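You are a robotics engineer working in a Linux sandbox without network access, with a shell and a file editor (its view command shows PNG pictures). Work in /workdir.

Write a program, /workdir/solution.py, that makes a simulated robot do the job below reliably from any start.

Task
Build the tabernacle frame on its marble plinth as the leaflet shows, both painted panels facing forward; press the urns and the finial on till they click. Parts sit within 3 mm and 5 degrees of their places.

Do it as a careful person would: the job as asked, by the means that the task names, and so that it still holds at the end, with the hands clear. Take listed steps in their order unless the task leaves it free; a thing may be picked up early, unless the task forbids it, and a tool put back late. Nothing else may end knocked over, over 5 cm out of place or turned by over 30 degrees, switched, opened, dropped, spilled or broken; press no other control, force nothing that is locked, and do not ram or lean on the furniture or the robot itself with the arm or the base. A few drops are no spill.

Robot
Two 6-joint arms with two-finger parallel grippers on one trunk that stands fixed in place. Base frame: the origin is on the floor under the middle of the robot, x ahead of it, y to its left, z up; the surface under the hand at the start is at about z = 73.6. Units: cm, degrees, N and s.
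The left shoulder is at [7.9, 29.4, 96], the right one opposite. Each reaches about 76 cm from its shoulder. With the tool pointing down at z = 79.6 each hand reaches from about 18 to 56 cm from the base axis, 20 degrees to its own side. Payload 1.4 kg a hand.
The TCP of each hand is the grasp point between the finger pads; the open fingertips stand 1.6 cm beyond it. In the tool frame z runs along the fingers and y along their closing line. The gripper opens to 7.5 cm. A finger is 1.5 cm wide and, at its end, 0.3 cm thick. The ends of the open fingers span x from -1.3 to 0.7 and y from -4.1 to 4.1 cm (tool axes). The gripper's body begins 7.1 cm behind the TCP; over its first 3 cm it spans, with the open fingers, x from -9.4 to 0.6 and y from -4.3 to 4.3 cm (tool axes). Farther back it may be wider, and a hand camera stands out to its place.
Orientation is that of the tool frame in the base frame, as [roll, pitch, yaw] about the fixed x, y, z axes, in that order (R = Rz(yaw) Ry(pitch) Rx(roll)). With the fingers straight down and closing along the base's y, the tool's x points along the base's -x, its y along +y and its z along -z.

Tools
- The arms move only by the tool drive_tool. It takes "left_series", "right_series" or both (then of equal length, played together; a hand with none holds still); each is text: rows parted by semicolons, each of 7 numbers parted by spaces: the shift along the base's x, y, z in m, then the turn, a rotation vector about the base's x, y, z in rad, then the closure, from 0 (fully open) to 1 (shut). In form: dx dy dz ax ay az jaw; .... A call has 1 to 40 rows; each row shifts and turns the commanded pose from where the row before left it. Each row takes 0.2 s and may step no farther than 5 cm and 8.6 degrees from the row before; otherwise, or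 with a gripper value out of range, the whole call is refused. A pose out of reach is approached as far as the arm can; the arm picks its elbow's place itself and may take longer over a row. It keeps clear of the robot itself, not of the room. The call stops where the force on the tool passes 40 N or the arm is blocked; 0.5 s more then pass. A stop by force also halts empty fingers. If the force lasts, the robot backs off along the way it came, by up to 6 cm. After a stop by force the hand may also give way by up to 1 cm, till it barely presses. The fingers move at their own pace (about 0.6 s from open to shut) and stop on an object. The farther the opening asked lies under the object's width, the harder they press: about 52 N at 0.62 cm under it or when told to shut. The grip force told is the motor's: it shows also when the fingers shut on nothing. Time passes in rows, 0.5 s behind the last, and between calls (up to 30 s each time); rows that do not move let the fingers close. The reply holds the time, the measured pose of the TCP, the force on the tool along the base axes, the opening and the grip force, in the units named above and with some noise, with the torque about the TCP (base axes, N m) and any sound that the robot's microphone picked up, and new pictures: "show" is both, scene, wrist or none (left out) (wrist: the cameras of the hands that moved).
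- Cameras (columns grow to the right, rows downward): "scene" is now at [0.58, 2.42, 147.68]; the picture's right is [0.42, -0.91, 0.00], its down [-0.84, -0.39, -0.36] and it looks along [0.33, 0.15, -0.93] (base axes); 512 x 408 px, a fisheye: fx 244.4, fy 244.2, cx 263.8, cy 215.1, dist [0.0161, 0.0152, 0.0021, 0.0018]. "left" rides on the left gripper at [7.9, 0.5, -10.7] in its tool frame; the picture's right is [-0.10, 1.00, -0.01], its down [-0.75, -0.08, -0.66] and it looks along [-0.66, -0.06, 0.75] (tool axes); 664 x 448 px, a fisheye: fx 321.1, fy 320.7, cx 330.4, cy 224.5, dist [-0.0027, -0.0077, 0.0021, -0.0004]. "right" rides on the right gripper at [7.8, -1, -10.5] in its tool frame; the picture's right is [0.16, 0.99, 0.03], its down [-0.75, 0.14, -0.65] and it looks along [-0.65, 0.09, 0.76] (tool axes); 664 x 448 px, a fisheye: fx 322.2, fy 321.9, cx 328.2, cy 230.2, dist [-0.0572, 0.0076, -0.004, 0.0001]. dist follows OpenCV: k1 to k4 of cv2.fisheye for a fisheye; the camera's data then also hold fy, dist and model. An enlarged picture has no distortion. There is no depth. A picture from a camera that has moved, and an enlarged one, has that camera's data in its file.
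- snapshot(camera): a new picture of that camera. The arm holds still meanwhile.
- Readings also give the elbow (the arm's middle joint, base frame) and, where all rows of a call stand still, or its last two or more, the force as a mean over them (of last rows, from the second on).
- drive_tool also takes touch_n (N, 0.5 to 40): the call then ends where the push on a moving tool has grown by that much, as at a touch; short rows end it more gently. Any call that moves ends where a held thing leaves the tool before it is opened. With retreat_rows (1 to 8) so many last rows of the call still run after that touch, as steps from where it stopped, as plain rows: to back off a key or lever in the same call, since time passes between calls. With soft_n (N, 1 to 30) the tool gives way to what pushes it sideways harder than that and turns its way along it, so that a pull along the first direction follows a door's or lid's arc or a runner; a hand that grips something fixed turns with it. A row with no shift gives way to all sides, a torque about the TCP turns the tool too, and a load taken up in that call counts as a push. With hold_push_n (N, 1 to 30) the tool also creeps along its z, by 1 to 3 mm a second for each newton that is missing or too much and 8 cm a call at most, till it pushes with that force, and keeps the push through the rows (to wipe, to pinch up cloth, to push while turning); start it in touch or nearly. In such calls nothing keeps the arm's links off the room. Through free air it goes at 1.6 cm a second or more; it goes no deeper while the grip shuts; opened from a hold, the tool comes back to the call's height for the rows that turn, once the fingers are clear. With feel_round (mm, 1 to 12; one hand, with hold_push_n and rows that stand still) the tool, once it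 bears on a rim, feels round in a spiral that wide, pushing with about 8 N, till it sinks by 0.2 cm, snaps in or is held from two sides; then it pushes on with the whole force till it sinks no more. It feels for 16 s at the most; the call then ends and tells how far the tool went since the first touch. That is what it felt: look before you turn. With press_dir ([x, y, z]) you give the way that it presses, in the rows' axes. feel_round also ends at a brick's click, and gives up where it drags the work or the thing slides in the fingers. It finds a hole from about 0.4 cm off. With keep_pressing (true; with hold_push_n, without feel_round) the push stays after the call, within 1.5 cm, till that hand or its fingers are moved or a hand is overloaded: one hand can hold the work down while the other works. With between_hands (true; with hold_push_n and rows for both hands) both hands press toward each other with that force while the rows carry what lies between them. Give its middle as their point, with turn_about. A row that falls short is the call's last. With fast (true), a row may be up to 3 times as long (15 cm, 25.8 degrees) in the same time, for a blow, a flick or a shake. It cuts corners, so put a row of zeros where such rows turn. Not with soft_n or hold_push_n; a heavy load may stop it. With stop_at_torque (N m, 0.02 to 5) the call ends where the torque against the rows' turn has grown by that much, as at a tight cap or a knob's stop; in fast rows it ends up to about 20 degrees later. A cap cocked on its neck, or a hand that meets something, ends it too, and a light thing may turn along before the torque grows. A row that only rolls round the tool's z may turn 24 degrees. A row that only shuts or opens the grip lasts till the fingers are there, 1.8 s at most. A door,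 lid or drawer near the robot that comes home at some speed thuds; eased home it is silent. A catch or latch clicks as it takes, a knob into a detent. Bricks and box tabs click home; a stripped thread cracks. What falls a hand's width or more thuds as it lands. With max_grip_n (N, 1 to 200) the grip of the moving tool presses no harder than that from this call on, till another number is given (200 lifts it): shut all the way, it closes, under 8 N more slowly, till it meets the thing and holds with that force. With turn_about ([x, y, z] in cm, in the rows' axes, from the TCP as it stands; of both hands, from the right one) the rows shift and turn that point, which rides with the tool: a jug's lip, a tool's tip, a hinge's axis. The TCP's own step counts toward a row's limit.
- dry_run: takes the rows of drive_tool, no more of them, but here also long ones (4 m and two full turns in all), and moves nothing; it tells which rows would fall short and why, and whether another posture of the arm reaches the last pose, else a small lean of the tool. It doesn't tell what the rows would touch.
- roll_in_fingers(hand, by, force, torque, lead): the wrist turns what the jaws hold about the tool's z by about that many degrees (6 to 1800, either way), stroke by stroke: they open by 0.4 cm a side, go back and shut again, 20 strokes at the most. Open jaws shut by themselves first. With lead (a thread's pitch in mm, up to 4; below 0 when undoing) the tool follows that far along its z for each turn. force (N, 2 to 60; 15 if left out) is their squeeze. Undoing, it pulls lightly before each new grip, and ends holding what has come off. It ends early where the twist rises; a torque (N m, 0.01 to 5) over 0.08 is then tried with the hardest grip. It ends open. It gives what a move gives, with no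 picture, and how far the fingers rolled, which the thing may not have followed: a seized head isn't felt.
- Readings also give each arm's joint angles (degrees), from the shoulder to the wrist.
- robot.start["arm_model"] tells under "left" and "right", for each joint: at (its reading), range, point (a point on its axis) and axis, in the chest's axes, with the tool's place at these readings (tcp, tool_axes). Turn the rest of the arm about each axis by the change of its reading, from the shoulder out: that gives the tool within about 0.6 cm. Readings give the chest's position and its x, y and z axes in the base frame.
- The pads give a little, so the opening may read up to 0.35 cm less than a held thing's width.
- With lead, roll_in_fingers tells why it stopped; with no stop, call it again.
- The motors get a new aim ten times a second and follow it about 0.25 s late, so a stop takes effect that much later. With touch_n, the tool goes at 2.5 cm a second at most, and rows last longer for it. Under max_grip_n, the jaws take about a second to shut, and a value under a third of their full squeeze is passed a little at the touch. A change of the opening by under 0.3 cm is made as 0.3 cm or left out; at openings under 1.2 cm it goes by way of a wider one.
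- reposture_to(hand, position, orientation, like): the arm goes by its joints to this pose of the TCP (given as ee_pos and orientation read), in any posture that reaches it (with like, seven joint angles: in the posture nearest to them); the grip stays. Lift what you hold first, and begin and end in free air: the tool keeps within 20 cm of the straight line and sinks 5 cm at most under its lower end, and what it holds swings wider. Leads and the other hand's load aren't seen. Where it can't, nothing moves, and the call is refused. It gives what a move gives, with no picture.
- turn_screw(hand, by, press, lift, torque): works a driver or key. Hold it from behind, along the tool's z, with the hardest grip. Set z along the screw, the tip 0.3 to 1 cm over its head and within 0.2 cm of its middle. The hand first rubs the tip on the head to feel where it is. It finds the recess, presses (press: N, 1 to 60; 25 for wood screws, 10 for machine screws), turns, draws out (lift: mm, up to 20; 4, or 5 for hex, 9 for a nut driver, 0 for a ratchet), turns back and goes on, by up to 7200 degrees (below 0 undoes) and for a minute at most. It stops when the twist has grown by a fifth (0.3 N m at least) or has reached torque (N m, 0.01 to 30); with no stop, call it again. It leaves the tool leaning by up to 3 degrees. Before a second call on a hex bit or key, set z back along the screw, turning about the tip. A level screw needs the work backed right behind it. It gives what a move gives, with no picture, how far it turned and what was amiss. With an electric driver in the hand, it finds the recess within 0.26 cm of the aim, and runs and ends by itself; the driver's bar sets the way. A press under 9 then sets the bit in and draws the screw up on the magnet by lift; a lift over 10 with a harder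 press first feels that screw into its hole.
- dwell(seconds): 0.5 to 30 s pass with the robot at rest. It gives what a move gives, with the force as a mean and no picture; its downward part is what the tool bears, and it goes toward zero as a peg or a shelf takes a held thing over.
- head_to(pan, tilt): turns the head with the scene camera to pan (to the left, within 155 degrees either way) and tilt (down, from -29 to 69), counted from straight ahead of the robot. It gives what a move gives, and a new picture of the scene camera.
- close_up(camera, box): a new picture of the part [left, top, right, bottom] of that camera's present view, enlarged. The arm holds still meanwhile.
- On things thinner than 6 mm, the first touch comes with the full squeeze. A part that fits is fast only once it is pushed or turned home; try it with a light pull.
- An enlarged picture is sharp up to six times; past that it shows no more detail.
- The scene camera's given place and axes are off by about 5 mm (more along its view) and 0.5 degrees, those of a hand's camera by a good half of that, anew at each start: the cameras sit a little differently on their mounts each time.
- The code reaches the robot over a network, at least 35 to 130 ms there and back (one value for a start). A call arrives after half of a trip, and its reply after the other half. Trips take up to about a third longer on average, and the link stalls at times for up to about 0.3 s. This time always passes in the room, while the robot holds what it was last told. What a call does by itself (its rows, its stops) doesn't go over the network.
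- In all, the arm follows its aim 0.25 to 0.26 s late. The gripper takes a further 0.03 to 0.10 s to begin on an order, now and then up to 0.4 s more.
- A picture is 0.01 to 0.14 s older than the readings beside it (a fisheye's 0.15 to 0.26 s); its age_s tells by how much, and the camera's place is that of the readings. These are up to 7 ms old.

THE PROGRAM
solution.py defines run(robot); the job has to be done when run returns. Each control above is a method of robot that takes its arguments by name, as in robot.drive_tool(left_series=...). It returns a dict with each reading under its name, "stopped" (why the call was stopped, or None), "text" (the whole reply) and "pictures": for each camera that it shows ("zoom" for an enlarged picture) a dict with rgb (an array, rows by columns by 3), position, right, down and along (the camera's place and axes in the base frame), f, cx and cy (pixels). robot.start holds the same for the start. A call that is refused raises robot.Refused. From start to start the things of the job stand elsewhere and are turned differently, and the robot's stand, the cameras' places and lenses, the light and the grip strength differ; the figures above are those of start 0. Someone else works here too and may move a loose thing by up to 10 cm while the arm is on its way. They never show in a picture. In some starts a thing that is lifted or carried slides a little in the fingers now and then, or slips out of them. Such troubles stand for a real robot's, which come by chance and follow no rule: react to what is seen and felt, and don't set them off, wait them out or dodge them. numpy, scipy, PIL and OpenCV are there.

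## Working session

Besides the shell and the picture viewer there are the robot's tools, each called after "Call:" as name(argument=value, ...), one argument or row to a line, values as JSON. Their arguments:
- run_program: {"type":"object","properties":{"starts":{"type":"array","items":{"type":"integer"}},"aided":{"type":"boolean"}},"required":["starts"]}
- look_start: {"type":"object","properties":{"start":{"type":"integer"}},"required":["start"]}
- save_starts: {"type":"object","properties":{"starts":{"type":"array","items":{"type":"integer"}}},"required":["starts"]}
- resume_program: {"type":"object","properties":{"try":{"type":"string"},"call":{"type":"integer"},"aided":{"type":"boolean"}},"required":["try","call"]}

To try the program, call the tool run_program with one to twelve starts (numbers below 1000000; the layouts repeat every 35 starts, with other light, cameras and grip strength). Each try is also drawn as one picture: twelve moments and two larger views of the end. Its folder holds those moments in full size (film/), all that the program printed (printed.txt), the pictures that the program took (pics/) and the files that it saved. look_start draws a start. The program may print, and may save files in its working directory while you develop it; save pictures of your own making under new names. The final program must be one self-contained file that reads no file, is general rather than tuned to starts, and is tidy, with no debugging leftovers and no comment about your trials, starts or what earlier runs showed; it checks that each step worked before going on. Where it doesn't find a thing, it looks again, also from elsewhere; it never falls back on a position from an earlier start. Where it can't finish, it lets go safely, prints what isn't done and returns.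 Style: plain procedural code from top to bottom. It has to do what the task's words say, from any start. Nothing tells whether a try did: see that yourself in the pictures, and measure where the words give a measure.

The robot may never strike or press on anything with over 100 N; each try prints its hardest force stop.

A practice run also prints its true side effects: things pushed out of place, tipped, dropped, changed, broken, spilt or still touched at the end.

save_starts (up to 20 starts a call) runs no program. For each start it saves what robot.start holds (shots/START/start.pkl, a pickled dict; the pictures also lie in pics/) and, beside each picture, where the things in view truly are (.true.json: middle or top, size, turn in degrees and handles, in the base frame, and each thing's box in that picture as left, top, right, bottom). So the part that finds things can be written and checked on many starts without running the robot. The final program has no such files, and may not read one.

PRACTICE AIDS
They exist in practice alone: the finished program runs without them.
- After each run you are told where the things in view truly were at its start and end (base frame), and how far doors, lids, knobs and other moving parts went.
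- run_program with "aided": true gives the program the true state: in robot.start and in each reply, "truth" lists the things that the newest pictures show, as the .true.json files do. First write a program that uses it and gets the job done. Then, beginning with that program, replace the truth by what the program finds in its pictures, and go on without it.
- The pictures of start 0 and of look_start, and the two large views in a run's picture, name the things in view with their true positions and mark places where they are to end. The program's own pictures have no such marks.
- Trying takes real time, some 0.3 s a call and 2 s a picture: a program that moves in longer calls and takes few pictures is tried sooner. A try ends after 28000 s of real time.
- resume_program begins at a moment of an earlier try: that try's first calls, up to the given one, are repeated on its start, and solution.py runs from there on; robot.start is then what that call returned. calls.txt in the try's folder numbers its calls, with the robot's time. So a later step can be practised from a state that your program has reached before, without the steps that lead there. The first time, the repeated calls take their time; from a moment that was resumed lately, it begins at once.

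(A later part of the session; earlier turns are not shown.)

```bash
cd /workdir && cat src/00_head.py src/10_geom.py src/20_shapes.py src/25_kit.py
```

```text
"""Build the tabernacle frame on its plinth with two soft arms.

Lengths are in cm and angles in degrees. A pose is a 4 x 4 matrix in the base frame.
"""
import itertools
import re

import cv2
import numpy as np
from scipy import ndimage
from scipy.optimize import least_squares
from scipy.sparse.csgraph import dijkstra
from scipy.spatial import ConvexHull, cKDTree
from scipy.spatial.distance import cdist
from scipy.spatial.transform import Rotation


# ---------------------------------------------------------------- poses

X, Y, Z = np.eye(3)
inverse = np.linalg.inv


def length(v):
    return np.sqrt(dot(v, v))


def unit(v):
    return v / np.maximum(length(v), 1e-12)[..., None]


def dot(a, b):
    return np.einsum('...k,...k->...', a, b)


def pose(axes, position):
    matrix = np.eye(4)
    matrix[:3, :3], matrix[:3, 3] = axes, position
    return matrix


def shift(offset):
    return pose(np.eye(3), offset)


def turn(vector, about=np.zeros(3)):
    """Rotation by a rotation vector in degrees, about a point."""
    axes = Rotation.from_rotvec(vector, degrees=True).as_matrix()
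    return pose(axes, about - axes @ about)


def turn_between(start, end):
    return Rotation.from_matrix(end[:3, :3] @ start[:3, :3].T).as_rotvec(degrees=True)


def moved(matrix, points):
    return np.asarray(points, float) @ matrix[:3, :3].T + matrix[:3, 3]


def angle(a, b):
    return np.degrees(np.arccos(np.clip(dot(unit(a), unit(b)), -1, 1)))


def heading(v):
    return np.degrees(np.arctan2(v[..., 1], v[..., 0]))


def compass(count):
    a = np.arange(count) * 2 * np.pi / count
    return np.stack([np.cos(a), np.sin(a), 0 * a], -1)


def spaced(a, b, step):
    """Points along a segment, none of them on its ends."""
    count = int(length(b - a) / step) + 1
    return a + ((np.arange(count) + 0.5) / count)[:, None] * (b - a)


# ---------------------------------------------------------------- shapes
# A shape is made of convex solids (they hide and they collide), edge samples (point, tangent,
# the two faces' normals, bevel), flank samples of turned surfaces (centre, radius, normal)
# and skin samples (point, normal, paint).

GOLD, BLUE, RED, MARBLE, SKY, PLAIN = range(6)
EDGE_STEP, SKIN_STEP = 0.22, 0.55


def table(*columns):
    """Samples from columns that hold a row for each sample or one row for all."""
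    columns = [np.atleast_2d(np.asarray(c, float)) for c in columns]
    return np.hstack([np.broadcast_to(c, (len(columns[0]), c.shape[1])) for c in columns])


def piece(solids=(), edges=(), skin=(), patches=()):
    return {'solids': list(solids), 'edges': list(edges), 'flanks': [], 'skin': list(skin), 'patches': list(patches)}


def edge(a, b, first, second, bevel=0.0):
    inset = bevel * (first + second) / (1 + first @ second)
    along = unit(b - a)
    return table(spaced(a + bevel * along, b - bevel * along, EDGE_STEP) - inset, along, first, second, bevel)


def face_skin(corners, normal, paint):
    if paint == PLAIN:
        return np.zeros((0, 7))
    u = unit(corners[1] - corners[0])
    frame = np.stack([u, np.cross(normal, u)])
    flat = (corners - corners[0]) @ frame.T
    lines = [spaced(flat.min(0)[[k]], flat.max(0)[[k]], SKIN_STEP)[:, 0] for k in range(2)]
    grid = np.stack(np.meshgrid(*lines), -1).reshape(-1, 2)
    sides = ConvexHull(flat).equations
    grid = grid[(grid @ sides[:, :2].T + sides[:, 2]).max(1) < 0]
    return table(corners[0] + grid @ frame, normal, paint)


def prism(outline, sweep, paint, bevel):
    """A convex outline, anticlockwise about the vector along which it is swept."""
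    low, axis = np.array(outline, float), unit(sweep)
    normals = unit(np.cross(np.roll(low, -1, 0) - low, axis))
    edges, skin = [], [face_skin(low, -axis, paint), face_skin(low + sweep, axis, paint)]
    for k, (a, b) in enumerate(zip(low, np.roll(low, -1, 0))):
        edges += [edge(a, b, normals[k], -axis, bevel), edge(a + sweep, b + sweep, normals[k], axis, bevel),
                  edge(a, a + sweep, normals[k - 1], normals[k], bevel)]
        skin.append(face_skin(np.array([a, b, b + sweep, a + sweep]), normals[k], paint))
    corners = np.vstack([low, low + sweep])
    return piece([corners - 0.3 * bevel * np.sign(corners - corners.mean(0))], edges, skin=skin)


def rectangle(long, wide, z, x=0.0, y=0.0):
    return np.array([[x + i * long / 2, y + j * wide / 2, z] for i, j in ((-1, -1), (1, -1), (1, 1), (-1, 1))])


def block(long, wide, foot, top, paint, bevel=0.0, x=0.0, y=0.0):
    return prism(rectangle(long, wide, foot, x, y), (top - foot) * Z, paint, bevel)


def rim(centre, radius, first, second):
    """A circular edge; the faces' normals are given as (outward, upward)."""
    out = compass(max(12, int(2 * np.pi * radius / EDGE_STEP)))
    return table(centre + radius * out, np.cross(Z, out), first[0] * out + first[1] * Z,
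                 second[0] * out + second[1] * Z, 0)


def turned(profile, paint, x=0.0):
    """A solid of revolution from (radius, height) pairs, foot first."""
    profile = np.array(profile, float)
    normals = np.vstack([[0, -1], unit(np.diff(profile, axis=0))[:, ::-1] * [1, -1], [0, 1]])
    made, out = piece(), compass(12)
    for k, (radius, z) in enumerate(profile):
        if normals[k] @ normals[k + 1] < 0.75:
            made['edges'].append(rim(x * X + z * Z, radius, normals[k], normals[k + 1]))
    for a, b, normal in zip(profile, profile[1:], normals[1:]):
        made['solids'].append(np.vstack([x * X + z * Z + radius * out for radius, z in (a, b)]))
        made['flanks'] += [table(x * X + z * Z, radius, normal) for radius, z in spaced(a, b, EDGE_STEP * 0.7)]
        made['skin'] += [table(x * X + z * Z + radius * out, normal[0] * out + normal[1] * Z, paint)
                         for radius, z in spaced(a, b, SKIN_STEP)]
    return made


def marking(corners, normal, paint=PLAIN):
    """A convex patch on a face."""
    corners = np.array(corners, float)
    bounds = ConvexHull(np.vstack([corners - 0.05 * normal, corners + 0.05 * normal])).equations
    return piece(edges=[edge(a, b, normal, normal) for a, b in zip(corners, np.roll(corners, -1, 0))],
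                 patches=[(bounds, paint)])


def bore(radius, z, x=0.0, up=1):
    return piece(edges=[rim(x * X + z * Z, radius, (0, up), (0, up))])


def shape(pieces, scale=1.0):
    def joined(key, width, lengths):
        rows = np.vstack([np.zeros((0, width))] + [r for p in pieces for r in p[key]])
        rows[:, lengths] *= scale
        return rows

    solids = [s * scale for p in pieces for s in p['solids']]
    planes = [np.unique(ConvexHull(s).equations.round(5), axis=0) for s in solids]
    most, corners = max(map(len, planes)), np.vstack(solids)
    low, high = corners.min(0), corners.max(0)
    middle, skin = (low + high) / 2, joined('skin', 7, [0, 1, 2])
    for bounds, paint in (patch for p in pieces for patch in p['patches']):
        skin[(skin[:, :3] / scale @ bounds[:, :3].T + bounds[:, 3]).max(1) < 0, 6] = paint
    return {'planes': np.array([p[np.arange(most) % len(p)] for p in planes]),
            'boxes': np.array([[s.min(0), s.max(0)] for s in solids]),
            'corners': corners, 'middle': middle, 'size': high - low, 'radius': length(corners - middle).max(),
            'edges': joined('edges', 13, [0, 1, 2, 12]), 'flanks': joined('flanks', 6, [0, 1, 2, 3]), 'skin': skin}


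# ---------------------------------------------------------------- the kit
# Nominal sizes. Each part's origin is the middle of its foot, x runs along the frame, -y is the front.

ENDS = (-1, 1)
SPAN, URN_SPAN, TENON_SPAN, HOLE = 7.5, 8.3, 3.4, 0.44


def peg(foot, top, x=0.0):
    return turned([(0.4, foot), (0.4, top - 0.265), (0.245, top)], PLAIN, x)


def painting(wide, forward, foot, top, paint):
    corners = [(-wide / 2, -forward, foot), (wide / 2, -forward, foot), (wide / 2, -forward, top), (-wide / 2, -forward, top)]
    return piece(patches=marking(corners, -Y, paint)['patches'])


def kit_pieces():
    gable = [(6.4, 0), (6.4, 0.7), (1.05, 3.6), (-1.05, 3.6), (-6.4, 0.7), (-6.4, 0)]
    field = [(4.72, 0.63), (0.3, 2.95), (-0.3, 2.95), (-4.72, 0.63)]
    return {
        'plinth': [block(22, 7.5, 0, 2, MARBLE, 0.05), marking(rectangle(10.94, 0.87, 2), Z)]
        + [block(1.25, 1.25, 2, 3.2, PLAIN, 0.12, end * SPAN) for end in ENDS],
        'landscape': [block(10.6, 1, 0, 13.1, GOLD, 0.05), painting(9.6, 0.5, 2.5, 12.6, PLAIN),
                      painting(8.6, 0.5, 10.2, 12.2, SKY)],
        'sill': [block(20.6, 5.2, 0, 1.2, GOLD, 0.1), marking(rectangle(10.84, 1.19, 1.2), Z)]
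        + [bore(HOLE, 1.2, end * SPAN) for end in ENDS] + [bore(HOLE, 0, end * SPAN, -1) for end in ENDS],
        'cornice': [block(21.4, 5.6, 0, 1, GOLD, 0.1)]
        + [block(0.8, 0.8, 1, 1.8, PLAIN, 0.12, end * TENON_SPAN) for end in ENDS]
        + [bore(HOLE, 1, end * URN_SPAN) for end in ENDS] + [bore(HOLE, 0, end * URN_SPAN, -1) for end in ENDS],
        'frieze': [block(19, 3.8, 0, 2.2, BLUE, 0.1)] + [peg(2.2, 4.1, end * URN_SPAN) for end in ENDS]
        + [bore(HOLE, 0, end * SPAN, -1) for end in ENDS] + [painting(19, end * 1.9, 0, 2.2, PLAIN) for end in ENDS],
        'pediment': [prism([(x, 1.2, z) for x, z in gable], -2.4 * Y, GOLD, 0.08), peg(3.6, 4.5)]
        + [marking([(x, end * 1.21, z) for x, z in field], end * Y, BLUE) for end in ENDS],
        'apron': [block(10.8, 0.8, 0, 3.55, GOLD, 0.05), painting(10.4, 0.4, 0.2, 3.35, BLUE)],
        'column': [turned([(1.06, 0), (0.92, 9.2)], RED), peg(9.2, 11.7), bore(HOLE, 0, up=-1)],
        'pedestal': [block(3.8, 3.8, 0, 3, BLUE, 0.1), peg(3, 5)]
        + [marking([1.91 * n + 1.5 * Z + 1.15 * v for v in (Z, np.cross(Z, n), -Z, np.cross(n, Z))], n, GOLD)
           for n in compass(4)],
        'capital': [turned([(1.03, 0), (1.03, 0.82)], GOLD), block(3, 3, 0.82, 1.6, GOLD, 0.08),
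                    bore(HOLE, 1.6), bore(HOLE, 0, up=-1)],
        'base': [turned([(1.52, 0), (1.52, 0.77), (1.3, 0.91), (1.42, 1.23), (1.28, 1.6)], GOLD), peg(1.6, 2.5),
                 bore(HOLE, 0, up=-1)],
        'urn': [turned([(1.04, 0), (1.04, 0.91), (0.85, 1.2), (1.19, 1.9), (1.19, 2.58), (0.69, 2.89), (0.27, 3.5)],
                       GOLD), bore(0.4, 0, up=-1)],
        'finial': [turned([(0.91, 0), (0.91, 0.97), (1, 1.4), (0.86, 2.09), (0.19, 2.97)], RED), bore(0.4, 0, up=-1)],
    }


# How many there are of each kind, and in how many turns about z it looks the same (0: round).
COUNT = dict(plinth=1, landscape=1, sill=1, cornice=1, frieze=1, pediment=1, apron=1,
             column=2, pedestal=2, capital=2, base=2, urn=2, finial=1)
FOLDS = dict(plinth=2, landscape=1, sill=2, cornice=2, frieze=2, pediment=2, apron=1,
             column=0, pedestal=4, capital=4, base=0, urn=0, finial=0)

# The turns from upright in which each kind can rest, the likeliest first.
RESTS = dict(plinth=[0 * X], landscape=[0 * X, 90 * X, -90 * X], sill=[0 * X, 180 * X, 90 * X],
             cornice=[0 * X, 90 * X, 162 * X], frieze=[0 * X, 90 * X], pediment=[0 * X, 90 * X],
             apron=[0 * X, 90 * X, -90 * X], column=[0 * X, 91 * Y], pedestal=[0 * X, 90 * Y],
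             capital=[0 * X, 180 * Y, 90 * Y], base=[0 * X, 92 * Y, 139 * Y], urn=[86 * Y, 0 * X],
             finial=[86 * Y, 0 * X])

MAT_SIZE, MAT_THICKNESS, MAT_BORDER = np.array([105.7, 53.7]), 0.83, 0.5


def mat_pieces():
    racks = [block(1.31, 0.74, 0, high, PLAIN, 0, x + i * span, y + j * gap)
             for x, y, span, gap, high in ((0, 3.03, 4, 0.84, 1), (32.95, 3.52, 3.8, 0.93, 1.6))
             for i in ENDS for j in ENDS]
    studs = [block(0.6, 0.6, 0, 0.65, PLAIN, 0.15, x, -4.73) for x in (27.47, 34.45)]
    border = marking(rectangle(*MAT_SIZE - 2 * MAT_BORDER, 0), Z)
    return [block(*MAT_SIZE, -MAT_THICKNESS, 0, PLAIN), border], racks + studs


def bulk(*boxes):
    """A shape that only hides and collides, from boxes given by their ranges in x, y and z."""
    return shape([piece([np.array(list(itertools.product(*box)), float) for box in boxes])])


def furnish(world):
    """Build the shapes at the world's scale, and put the fixtures where the mat is."""
    scale, mat, at = world['scale'], world['mat'], world['mat']['pose']
    world['shapes'] = {kind: shape(pieces, scale) for kind, pieces in kit_pieces().items()}
    for part in world['parts']:
        part['shape'] = world['shapes'][part['kind']]
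    mat['shape'], racks = (shape(pieces, scale) for pieces in mat_pieces())
    mat['shape']['edges'] = mat['shape']['edges'][::7]
    world['racks'] = {'shape': racks, 'pose': at}
    wedge = [(x, y, z) for x in (-21.1, 21.1) for y, z in ((-0.2, 0), (16.5, 0), (14.8, 26.6), (16.5, 26.6))]
    world['easel'] = {'shape': shape([piece([np.array(wedge)])]), 'pose': at @ shift(7.2 * scale * Y)}
    crossbar = {'shape': bulk(((-10, 17), (-38, 38), (70, 90))), 'pose': np.eye(4)}
    world['fixtures'] = [world['racks'], world['easel'], crossbar]
    world['table'] = {'shape': bulk(((-150, 150), (-45, 90), (-20, -MAT_THICKNESS * scale))), 'pose': at}
    left, rear, right = -MAT_SIZE[0] * scale / 2 - 10, MAT_SIZE[1] * scale / 2 + 4, world['wall'] * scale
    beyond = [((right, 150), (-120, 60), (-20, 150)), ((-100, 100), (rear, 90), (-20, 150)),
              ((-150, left), (0, 60), (-20, 40)), ((-150, left), (-45, 0), (-20, 4))]
    mast = {'shape': bulk(((-14, 0), (-6, 6), (80, 160)), ((-14, 7), (-9, 9), (138, 160))), 'pose': np.eye(4)}
    world['room'] = [world['table'], mast] + [{'shape': bulk(box), 'pose': at} for box in beyond]


def rescale(world, ratio):
    """Grow the world about the scene camera, which sees no difference."""
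    eye = world['scene']['pose'][:3, 3]
    for item in world['parts'] + [world['mat']] + [seen for arm in world['arms'] for seen in arm['sightings']]:
        item['pose'] = shift((ratio - 1) * (item['pose'][:3, 3] - eye)) @ item['pose']
    world['scale'] *= ratio
    furnish(world)


def blockers(world):
    return world['parts'] + world['fixtures'] + [world['mat']]


def beyond_mat(world, points):
    """How far outside the mat's ends and its long sides the points lie."""
    return np.abs(moved(inverse(world['mat']['pose']), points)[..., :2]) - MAT_SIZE * world['scale'] / 2


def settled(world, form, axes, place):
    """The pose of a shape let down with its middle over a place, till it touches the mat or the table."""
    at = pose(axes, place - axes @ form['middle'])
    points = moved(at, np.vstack([form['corners'], form['skin'][:, :3]]))
    floor = world['mat']['pose'][2, 3] - MAT_THICKNESS * world['scale'] * (beyond_mat(world, points).max(1) > 0)
    return shift((floor - points[:, 2]).max() * Z) @ at
```

```bash
cd /workdir && cat src/60_arm.py src/62_body.py src/65_move.py
```

```text
# ---------------------------------------------------------------- arms
# An arm's true pose differs from its readings. The model of that difference has 22 numbers:
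# shift and turn of the foot, six joint offsets, four sags, shift and turn of the camera's mount.
# What the latest picture shows beyond that model is the trim, which holds till the arm travels on.

ERROR_SPREAD = np.repeat([2.5, 1.5, 3.0, 0.4, 0.3, 0.4], [3, 3, 6, 4, 3, 3])
STIFFNESS = np.repeat([122, 17.5], 3)  # N cm per degree
FULL_OPENING = 7.5


def make_arm(start, name):
    model = start['arm_model'][name]
    real = length(np.array(model['axis'])) > 0.5
    point, axis, at = (np.array(model[key])[real] for key in ('point', 'axis', 'at'))
    tool_axes = np.array(model['tool_axes'])
    upper, fore = point[2] - point[1], point[3] - point[2]
    drop = point[4] - point[3] - dot(point[4] - point[3], axis[4]) * axis[4]
    arm = {'name': name, 'side': np.sign(axis[0][2]), 'limits': np.array(model['range'])[real],
           'foot': np.array([*point[0][:2], point[1][2]]) + start['chest position'],
           'links': [length((point[1] - point[0])[:2]), length(upper), length(fore), length(drop)],
           'crook': at[2] - angle(upper, fore), 'tip': tool_axes @ (model['tcp'] - point[3] - drop),
           'errors': np.zeros(22), 'trim': np.eye(4), 'sightings': [], 'held': None, 'opening': FULL_OPENING,
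           'grey': np.zeros(2, np.float32)}
    read_arm(arm, start)
    arm['aim'] = arm['read']
    arm['mount'] = inverse(arm['read']) @ camera_pose(start['pictures'][name])
    return arm


def read_arm(arm, reply):
    name = arm['name']
    axes = Rotation.from_euler('xyz', reply[name + '_orientation'], degrees=True).as_matrix()
    arm['read'] = pose(axes, reply[name + '_ee_pos'])
    arm['joints'] = solve_joints(arm, arm['read'])[0]
    arm['width'] = reply[name + '_grip_width']
    arm['force'] = np.array(reply.get(name + '_mean force', reply[name + '_wrist_force']))
    carry_along(arm)


def carry_along(arm):
    if arm['held']:
        arm['held']['pose'] = tool_pose(arm) @ arm['held']['in_hand']


def hinge(offset, axis, degrees):
    """Poses that shift and then turn about a coordinate axis, one for each angle."""
    matrix = np.tile(shift(offset), np.shape(degrees) + (1, 1))
    i, j = (axis + 1) % 3, (axis + 2) % 3
    matrix[..., i, i] = matrix[..., j, j] = np.cos(np.radians(degrees))
    matrix[..., j, i] = np.sin(np.radians(degrees))
    matrix[..., i, j] = -matrix[..., j, i]
    return matrix


def link_poses(arm, joints):
    """Poses of the six links and of the tool, as the readings would give them."""
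    (out, upper, fore, drop), side, q = arm['links'], arm['side'], np.moveaxis(joints, -1, 0)
    steps = [hinge(arm['foot'], 2, side * q[0]), hinge(out * X, 1, q[1]), hinge(upper * Z, 1, q[2] - arm['crook']),
             hinge(fore * Z, 1, q[3] + arm['crook']), hinge(drop * Z, 0, side * (q[4] - 90)),
             hinge(0 * Z, 2, side * q[5]), shift(arm['tip'])]
    return list(itertools.accumulate(steps, np.matmul))


def solve_joints(arm, tools):
    """Joint angles at which the readings give these tool poses, and the cosine of the elbow's bend."""
    (out, upper, fore, drop), side = arm['links'], arm['side']
    x, z = tools[..., :3, 0], tools[..., :3, 2]
    wrist = tools[..., :3, 3] - tools[..., :3, :3] @ arm['tip'] - arm['foot']
    radial = unit(wrist * [1, 1, 0])
    swing = np.arcsin(np.clip(dot(z, np.cross(Z, radial)), -1, 1))
    pitch = np.pi - np.arctan2(dot(z, radial), -z[..., 2])
    far, high = dot(wrist, radial) - out - drop * np.sin(pitch), wrist[..., 2] - drop * np.cos(pitch)
    stretch = (far ** 2 + high ** 2 - upper ** 2 - fore ** 2) / (2 * upper * fore)
    bend = np.arccos(np.clip(stretch, -1, 1))
    shoulder = np.arctan2(far, high) - np.arctan2(fore * np.sin(bend), upper + fore * np.cos(bend))
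    elbow = bend + np.radians(arm['crook'])
    unrolled = radial * np.cos(pitch)[..., None] - Z * np.sin(pitch)[..., None]
    roll = np.arctan2(dot(np.cross(unrolled, x), z), dot(unrolled, x))
    joints = [side * np.radians(heading(radial)), shoulder, elbow, pitch - shoulder - elbow,
              np.pi / 2 - side * swing, side * roll]
    return np.degrees(np.stack(joints, -1)), stretch


def joint_errors(arm, joints, errors):
    links = link_poses(arm, joints)
    weight = links[5][..., :3, 3] + 4 * links[5][..., :3, 2]
    wrong = np.zeros(np.shape(joints)) + errors[6:12]
    for k, axis, lever in ((1, 1, 30), (2, 1, 30), (3, 1, 12), (4, 0, 12)):
        torque = np.cross(weight - links[k][..., :3, 3], -Z)
        wrong[..., k] += errors[11 + k] * dot(torque, links[k][..., :3, axis]) / lever
    return wrong


def foot_error(arm, errors):
    return arm['trim'] @ shift(errors[:3]) @ turn(errors[3:6], arm['foot'])


def true_links(arm, joints, errors=None):
    errors = arm['errors'] if errors is None else errors
    foot = foot_error(arm, errors)
    return [foot @ link for link in link_poses(arm, joints + joint_errors(arm, joints, errors))]


def true_mount(arm, errors=None):
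    errors = arm['errors'] if errors is None else errors
    return arm['mount'] @ shift(errors[16:19]) @ turn(errors[19:22])


def tool_pose(arm):
    return true_links(arm, arm['joints'])[-1]


def joints_for(arm, tools):
    """Joint readings that truly put the tool at these poses, and the degrees left to the nearest limit."""
    joints, stretch = solve_joints(arm, inverse(foot_error(arm, arm['errors'])) @ tools)
    joints = joints - joint_errors(arm, joints - arm['errors'][6:12], arm['errors'])
    room = np.minimum(joints - arm['limits'][:, 0], arm['limits'][:, 1] - joints).min(-1)
    room = np.minimum(room, joints[..., 2] - arm['crook'] - 8)
    return joints, np.where(stretch < 1, room, -90)


def overdrive(arm, joints, points):
    """Degrees by which the joints' command must lead for each newton that presses down at a point of the hand."""
    torques = [dot(np.cross(points - link[..., :3, 3], -Z), link[..., :3, axis]) * (1 if axis == 1 else arm['side'])
               for link, axis in zip(true_links(arm, joints), (2, 1, 1, 1, 0, 2))]
    return np.stack(torques, -1) / STIFFNESS


def misfits(arm, errors, sightings):
    """How far the model's camera poses lie from those that the pictures gave, in units of their noise.

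    Sightings from much the same posture count as one.
    """
    seen, joints, weights = (np.array([s[key] for s in sightings]) for key in ('pose', 'joints', 'weight'))
    model = true_links(arm, joints, errors)[-1] @ true_mount(arm, errors)
    turns = Rotation.from_matrix(seen[:, :3, :3] @ model[:, :3, :3].transpose(0, 2, 1)).as_rotvec()
    misses = np.einsum('nij,nj->ni', weights, np.hstack([seen[:, :3, 3] - model[:, :3, 3], turns]))
    discount = (1 + dot(misses, misses) / 16) ** 0.3 * np.sqrt((cdist(joints, joints) < 12).sum(1))
    return np.append(misses / discount[:, None], errors / ERROR_SPREAD)


def calibrate(arm):
    arm['trim'] = np.eye(4)
    arm['errors'] = least_squares(lambda errors: misfits(arm, errors, arm['sightings']), arm['errors'],
                                  x_scale=ERROR_SPREAD, ftol=1e-3).x

# ---------------------------------------------------------------- clearance
# The arms are covered with balls (x, y, z, radius); the fingers' balls are tight, the others generous.

def beads(a, b, radius, count):
    return table(np.linspace(a, b, count), radius)


def finger_balls():
    rows = []
    for z in (1.52, 1.25, 0.85, 0.35, -0.3, -1.1, -2, -3.2, -4.6, -6):
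        low, high, thick = (np.interp(z, FINGER_SECTIONS[:, 0], column) for column in FINGER_SECTIONS.T[1:])
        rows.append(beads((low + thick / 2, thick / 2, z), (high - thick / 2, thick / 2, z), thick / 2, 4))
    return np.vstack(rows)


# Along a finger: z, its range in x, and its thickness.
FINGER_SECTIONS = np.array([(-6, -9.2, 1.1, 3), (-4.8, -8.5, 1.1, 3), (-3.4, -4.4, 1, 2.9), (-2, -3.2, 0.95, 2),
                            (0, -1.6, 0.75, 1.1), (1.7, -0.55, 0.55, 0.3)])
FINGER_SHAPES = {side: shape([piece([np.array([(x, side * y, z) for z, low, high, thick in FINGER_SECTIONS
                                               for x in (low, high) for y in (0, thick)])])]) for side in ENDS}
FINGER = finger_balls()
PALM = np.vstack([beads((-8.2, y, -8), (-0.6, y, -8), 2.1, 4) for y in (-2.8, -0.9, 0.9, 2.8)]
                 + [beads((-7.4, 0, -11.5), (-4.4, 0, -11.5), 3.7, 2)])
LINK_BALLS = [beads(-5 * Z, 0 * Z, 5.5, 2), beads(4 * Z, 26.4 * Z, 5.2, 6), beads((-5.8, 0, 1.4), 25.2 * Z, 4.4, 7),
              np.vstack([beads((-3, 0, 3.5), (-7.5, 0, 7.4), 4, 3)]), beads(-Z, 2 * Z, 3.9, 2)]


def placed_balls(poses, balls):
    centres = balls[:, :3] @ np.swapaxes(poses[..., :3, :3], -1, -2) + poses[..., None, :3, 3]
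    return np.concatenate([centres, np.broadcast_to(balls[:, 3:], centres.shape[:-1] + (1,))], -1)


def hand_balls(arm, opening):
    finger = FINGER + [0, opening / 2, 0, 0]
    camera = moved(arm['mount'], -1.0 * Z)
    return np.vstack([finger, finger * [1, -1, 1, 1], PALM, beads((0, 0, -11.3), camera, 1.1, 6), [[*camera, 2.5]]])


def arm_balls(arm, joints, opening):
    links = true_links(arm, joints)
    return np.concatenate([placed_balls(link, balls) for link, balls in zip(links, LINK_BALLS)]
                          + [placed_balls(links[-1], hand_balls(arm, opening))], -2)


def gaps(balls, things, most):
    """Each ball's distance from the nearest of the things, or the given most if that is less."""
    centres, radii = np.ascontiguousarray(balls.reshape(-1, 4)[:, :3].T), balls[..., 3].ravel()
    found = np.full(len(radii), float(most))
    low, high = centres - radii - most, centres + radii + most
    for thing in things:
        form, corners = thing['shape'], moved(thing['pose'], thing['shape']['corners'])
        overlap = (low < corners.max(0)[:, None]) & (high > corners.min(0)[:, None])
        near = np.flatnonzero(overlap[0] & overlap[1] & overlap[2])
        local = thing['pose'][:3, :3].T @ (centres[:, near] - thing['pose'][:3, 3:])
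        for planes, box in zip(form['planes'], form['boxes'][..., None]) if len(near) else ():
            apart = np.sqrt((np.maximum(np.maximum(box[0] - local, local - box[1]), 0) ** 2).sum(0))
            nearer = np.flatnonzero(apart - radii[near] < found[near])
            by_planes = (planes[:, :3] @ local[:, nearer] + planes[:, 3:]).max(0)
            apart = np.where(by_planes > 0, np.maximum(by_planes, apart[nearer]), by_planes)
            found[near[nearer]] = np.minimum(found[near[nearer]], apart - radii[near[nearer]])
    return found.reshape(balls.shape[:-1])


def ball_gaps(balls, others, most):
    flat = balls.reshape(-1, 4)
    apart, nearest = cKDTree(others[:, :3]).query(flat[:, :3], distance_upper_bound=most + 11)
    return np.minimum(apart - np.append(others[:, 3], 0)[nearest] - flat[:, 3], most).reshape(balls.shape[:-1])

# ---------------------------------------------------------------- moving

PARKED = np.array([16.0, -35, 75, 50, 90, 0])
CM_PER_DEGREE = np.array([0.8, 0.8, 0.7, 0.4, 0.3, 0.2])


class Setback(Exception):
    """A step did not work; the message says why."""


def other_arm(world, arm):
    return without(world['arms'], arm)[0]


def present_balls(arm):
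    return arm_balls(arm, arm['joints'], arm['width'])


def robot_balls(world):
    return np.vstack([present_balls(arm) for arm in world['arms']])


def obstacles(world, *ignored):
    return without(blockers(world) + world['room'] + world['ghosts'], *ignored)


def arm_gaps(arm, balls, things, most):
    """The distance of each ball beyond the shoulder from the things; the camera's also from its own arm."""
    found = gaps(balls[:, 3:], things, most)
    to_camera = length(balls[:, :15, :3] - balls[:, -1:, :3]) - balls[:, :15, 3] - balls[:, -1:, 3]
    found[:, -1] = np.minimum(found[:, -1], to_camera.min(1))
    return found


def clearance(world, arm, joints, most):
    held = arm['held']
    balls = arm_balls(arm, joints, max(arm['width'], arm['opening']))
    if held:
        points = np.vstack([held['shape']['edges'][::5, :3], held['shape']['skin'][::13, :3]])
        load = placed_balls(true_links(arm, joints)[-1] @ held['in_hand'], table(points, 0.1))
        balls = np.concatenate([balls[:, :-1], load, balls[:, -1:]], 1)
    return np.minimum(arm_gaps(arm, balls, obstacles(world, held), most).min(1),
                      ball_gaps(balls, present_balls(other_arm(world, arm)), most + 2).min(1) - 2)


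def waypoints(world, arm, ends):
    """Joint angles that a path might pass: back and up from its ends, then at random ever wider around it."""
    tools, chance, count = true_links(arm, ends)[-1], world['chance'], 500
    retreats = np.vstack([shift(up * Z) @ tools @ shift(-back * Z) for back in (0, 3, 7, 13) for up in (0, 3, 7, 13)])
    scattered = ends[0] + np.clip(chance.uniform(-0.3, 1.3, (count, 1)), 0, 1) * (ends[1] - ends[0])
    scattered += chance.normal(size=(count, 6)) * np.linspace(2, 25, count)[:, None] / np.sqrt(CM_PER_DEGREE)
    joints = np.clip(np.vstack([joints_for(arm, retreats[2:])[0], scattered]),
                     np.maximum(arm['limits'][:, 0] + 3, [-90, -90, arm['crook'] + 12, -90, 20, -180]),
                     np.minimum(arm['limits'][:, 1] - 3, [120, 120, 170, 90, 160, 180]))
    return joints[wrist_reach(arm, joints) > 7]


def joint_distances(first, second):
    return cdist(np.atleast_2d(first) * CM_PER_DEGREE, np.atleast_2d(second) * CM_PER_DEGREE)


def joint_line(a, b):
    return np.linspace(a, b, int(joint_distances(a, b)[0, 0] / 1.2) + 3)


def shortest_path(world, arm, nodes, free):
    """A short way from the first node to the second that is free throughout and keeps the hand low."""
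    heights = link_poses(arm, nodes)[-1][:, 2, 3] - world['mat']['pose'][2, 3]
    costs, checked = (joint_distances(nodes, nodes) + 5) * (1 + np.add.outer(heights, heights) / 100), set()
    for _ in range(len(nodes)):
        total, before = dijkstra(costs, indices=0, return_predecessors=True)
        if np.isinf(total[1]):
            break
        route = [1]
        while route[0]:
            route.insert(0, before[route[0]])
        for a, b in (pair for pair in zip(route, route[1:]) if pair not in checked):
            if not free(joint_line(nodes[a], nodes[b])).all():
                costs[a, b] = costs[b, a] = 0
                break
            checked.add((a, b))
        else:
            return list(nodes[route])
    return None


def winding_path(ends, nodes, free):
    """Any free way between the ends, found by growing a tree of routes from each toward the nodes."""
    trees = [[[end]] for end in ends]

    def grow(tree, node):
        route = tree[joint_distances([route[-1] for route in tree], node).argmin()]
        line = joint_line(route[-1], node)
        count = np.append(free(line), False).argmin()
        tree.append(route + [node if count == len(line) else line[count * 2 // 3]])
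        return count == len(line)

    for node, side in itertools.product(nodes, (0, 1)):
        grow(trees[side], node)
        if grow(trees[1 - side], trees[side][-1][-1]):
            route, kept = trees[0][-1] + trees[1][-1][-2::-1], [0]
            while kept[-1] < len(route) - 1:
                kept.append(max(k for k in range(kept[-1] + 1, len(route))
                                if k == kept[-1] + 1 or free(joint_line(route[kept[-1]], route[k])).all()))
            return [route[k] for k in kept]
    return None


def plan_path(world, arm, goal, wanted):
    """Joint angles that lead to the goal, with the wanted margin to everything or as much of it as can be had."""
    ends = np.array([arm['joints'], goal])
    at_ends = clearance(world, arm, ends, wanted + 1) - 0.15
    for margin in (wanted, 0.6 * wanted, 0.4):

        def free(joints):
            needed = (at_ends + margin / 15 * joint_distances(joints, ends)).min(1)
            return clearance(world, arm, joints, margin + 0.1) >= np.minimum(needed, margin)

        nodes = waypoints(world, arm, ends)
        nodes = nodes[free(nodes)]
        path = shortest_path(world, arm, np.vstack([ends, nodes[:120]]), free) or winding_path(ends, nodes, free)
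        if path:
            return path
    raise Setback('no clear way for the %s arm' % arm['name'])


def wrist_reach(arm, joints):
    links = link_poses(arm, joints)
    return dot(links[4][..., :3, 3] - arm['foot'], links[0][..., :3, 0])


def between(start, end, shares):
    offset, twist = (end - start)[:3, 3], turn_between(start, end)
    return [shift(share * offset) @ turn(share * twist, start[:3, 3]) @ start for share in shares]


def rows_for(start, end, jaw):
    offset, twist = (end - start)[:3, 3], turn_between(start, end)
    count = int(max(length(offset) / 4.9, length(twist) / 8.5)) + 1
    return [' '.join('%.6f' % v for v in [*offset / 100 / count, *np.radians(twist) / count, jaw])] * count


def drive(world, arm, readings, touching=False, **options):
    """Command the arm so that, unhindered, it would give these readings.

    The arm's aim is the reading that its command stands for; after a move in free air that is the actual one.
    """
    robot, jaw = world['robot'], 1 - arm['opening'] / FULL_OPENING
    rows = [row for a, b in zip([arm['aim'], *readings], readings) for row in rows_for(a, b, jaw)]
    for first in range(0, len(rows), 40):
        try:
            reply = robot.drive_tool(**{arm['name'] + '_series': '; '.join(rows[first:first + 40])}, **options)
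        except robot.Refused as why:
            raise Setback('a move of the %s arm was refused: %s' % (arm['name'], why))
        for each in world['arms']:
            read_arm(each, reply)
        arm['aim'] = readings[-1] if touching and not reply['stopped'] else arm['read']
        if arm['held'] and re.search('heard:.*(snap|click)', reply['text']):
            arm['held']['clicked'] = True
        if reply['stopped']:
            raise Setback('the %s arm was %s' % (arm['name'], reply['stopped']))


def eased(readings_at, stride):
    """Readings along a way given as a function of 0 to 1, with a gentle start and end."""
    rough = readings_at(np.linspace(0, 1, 9))
    rows = 8 * max(max(length(b[:3, 3] - a[:3, 3]) / stride, length(turn_between(a, b)) / 7) for a, b in zip(rough, rough[1:]))
    share = np.linspace(0, 1, int(1.5 * rows) + 3)[1:]
    return list(readings_at(share * share * (3 - 2 * share)))


def follow(world, arm, path):
    readings = [reading for a, b in zip(path, path[1:]) for reading in
                eased(lambda share: link_poses(arm, a + share[:, None] * (b - a))[-1], 3 if arm['held'] else 4.4)]
    drive(world, arm, readings + readings[-1:])


def travel(world, arm, goal, margin=1.5):
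    arm['trim'] = np.eye(4)
    if np.abs(goal - arm['joints']).max() > 1.5:
        follow(world, arm, plan_path(world, arm, goal, margin))


def travel_to(world, arm, tool, margin=1.5):
    arm['trim'] = np.eye(4)
    travel(world, arm, joints_for(arm, tool)[0], margin)


def park(world, arm):
    if np.abs(PARKED - arm['joints']).max() > 6:
        travel(world, arm, PARKED, 2.5)


def readings_for(arm, tools):
    joints, room = joints_for(arm, np.array([tool_pose(arm), *tools]))
    if room[1:].min() < min(room[0], 0) - 2:
        raise Setback('the %s arm cannot reach that far' % arm['name'])
    return link_poses(arm, joints[1:] + arm['joints'] - joints[0])[-1]


def glide(world, arm, tool, stride=1.5, touching=False):
    """Move the tool on a straight line."""
    start, end = arm['aim'], readings_for(arm, [tool])[0]
    drive(world, arm, eased(lambda shares: between(start, end, shares), stride) + [end, end], touching)


def home_in(world, arm, tool, within):
    """Go to a nearby pose, and make up for what the joints' friction leaves."""
    misses = [(tool - tool_pose(arm))[:3, 3]]
    while length(misses[-1]) > within and len(misses) < (5 if length(misses[-1]) > 0.5 else 4):
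        glide(world, arm, tool)
        misses.append((tool - tool_pose(arm))[:3, 3])
        if len(misses) > 2 and misses[-1] @ unit(misses[-2]) > max(0.8, 0.6 * length(misses[-2])):
            arm['aim'] = shift(sum(misses[1:])) @ arm['aim']
            glide(world, arm, tool_pose(arm))
            raise Setback('the %s hand is held up' % arm['name'])


def swoop(world, arm, tool, aside):
    """Rise to one side, then come straight down to a pose; from there the tool goes on downward without swerving."""
    across, roll = unit(np.cross(Z, tool[:3, 3] - arm['foot'])), -2 * arm['side'] * np.sign(arm['joints'][5] - 45)
    top = shift(2 * Z + aside + np.copysign(0.6, across @ aside + 1e-6) * across) @ tool @ turn(roll * Z)
    rising = [shift(aside + height * Z) @ tool for height in (0.3, 1)]
    sinking = [shift(height * Z) @ tool for height in (2, 1.7, 1.3, 0.9, 0.55, 0.3, 0.1, 0, 0)]
    drive(world, arm, readings_for(arm, rising + [top, top] + sinking))


def wiggle(world, arm, tool):
    """Shake the tool about a pose in a narrowing spiral."""
    offsets = np.linspace(0.5, 0, 13)[:, None] * np.resize(compass(4), (13, 3))
    drive(world, arm, readings_for(arm, [shift(offset) @ tool for offset in [*offsets, 0 * Z]]), touching=True)


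def set_opening(world, arm, opening, **options):
    arm['opening'] = float(np.clip(opening, 0, FULL_OPENING))
    drive(world, arm, [arm['aim']] * 3, **options)
```

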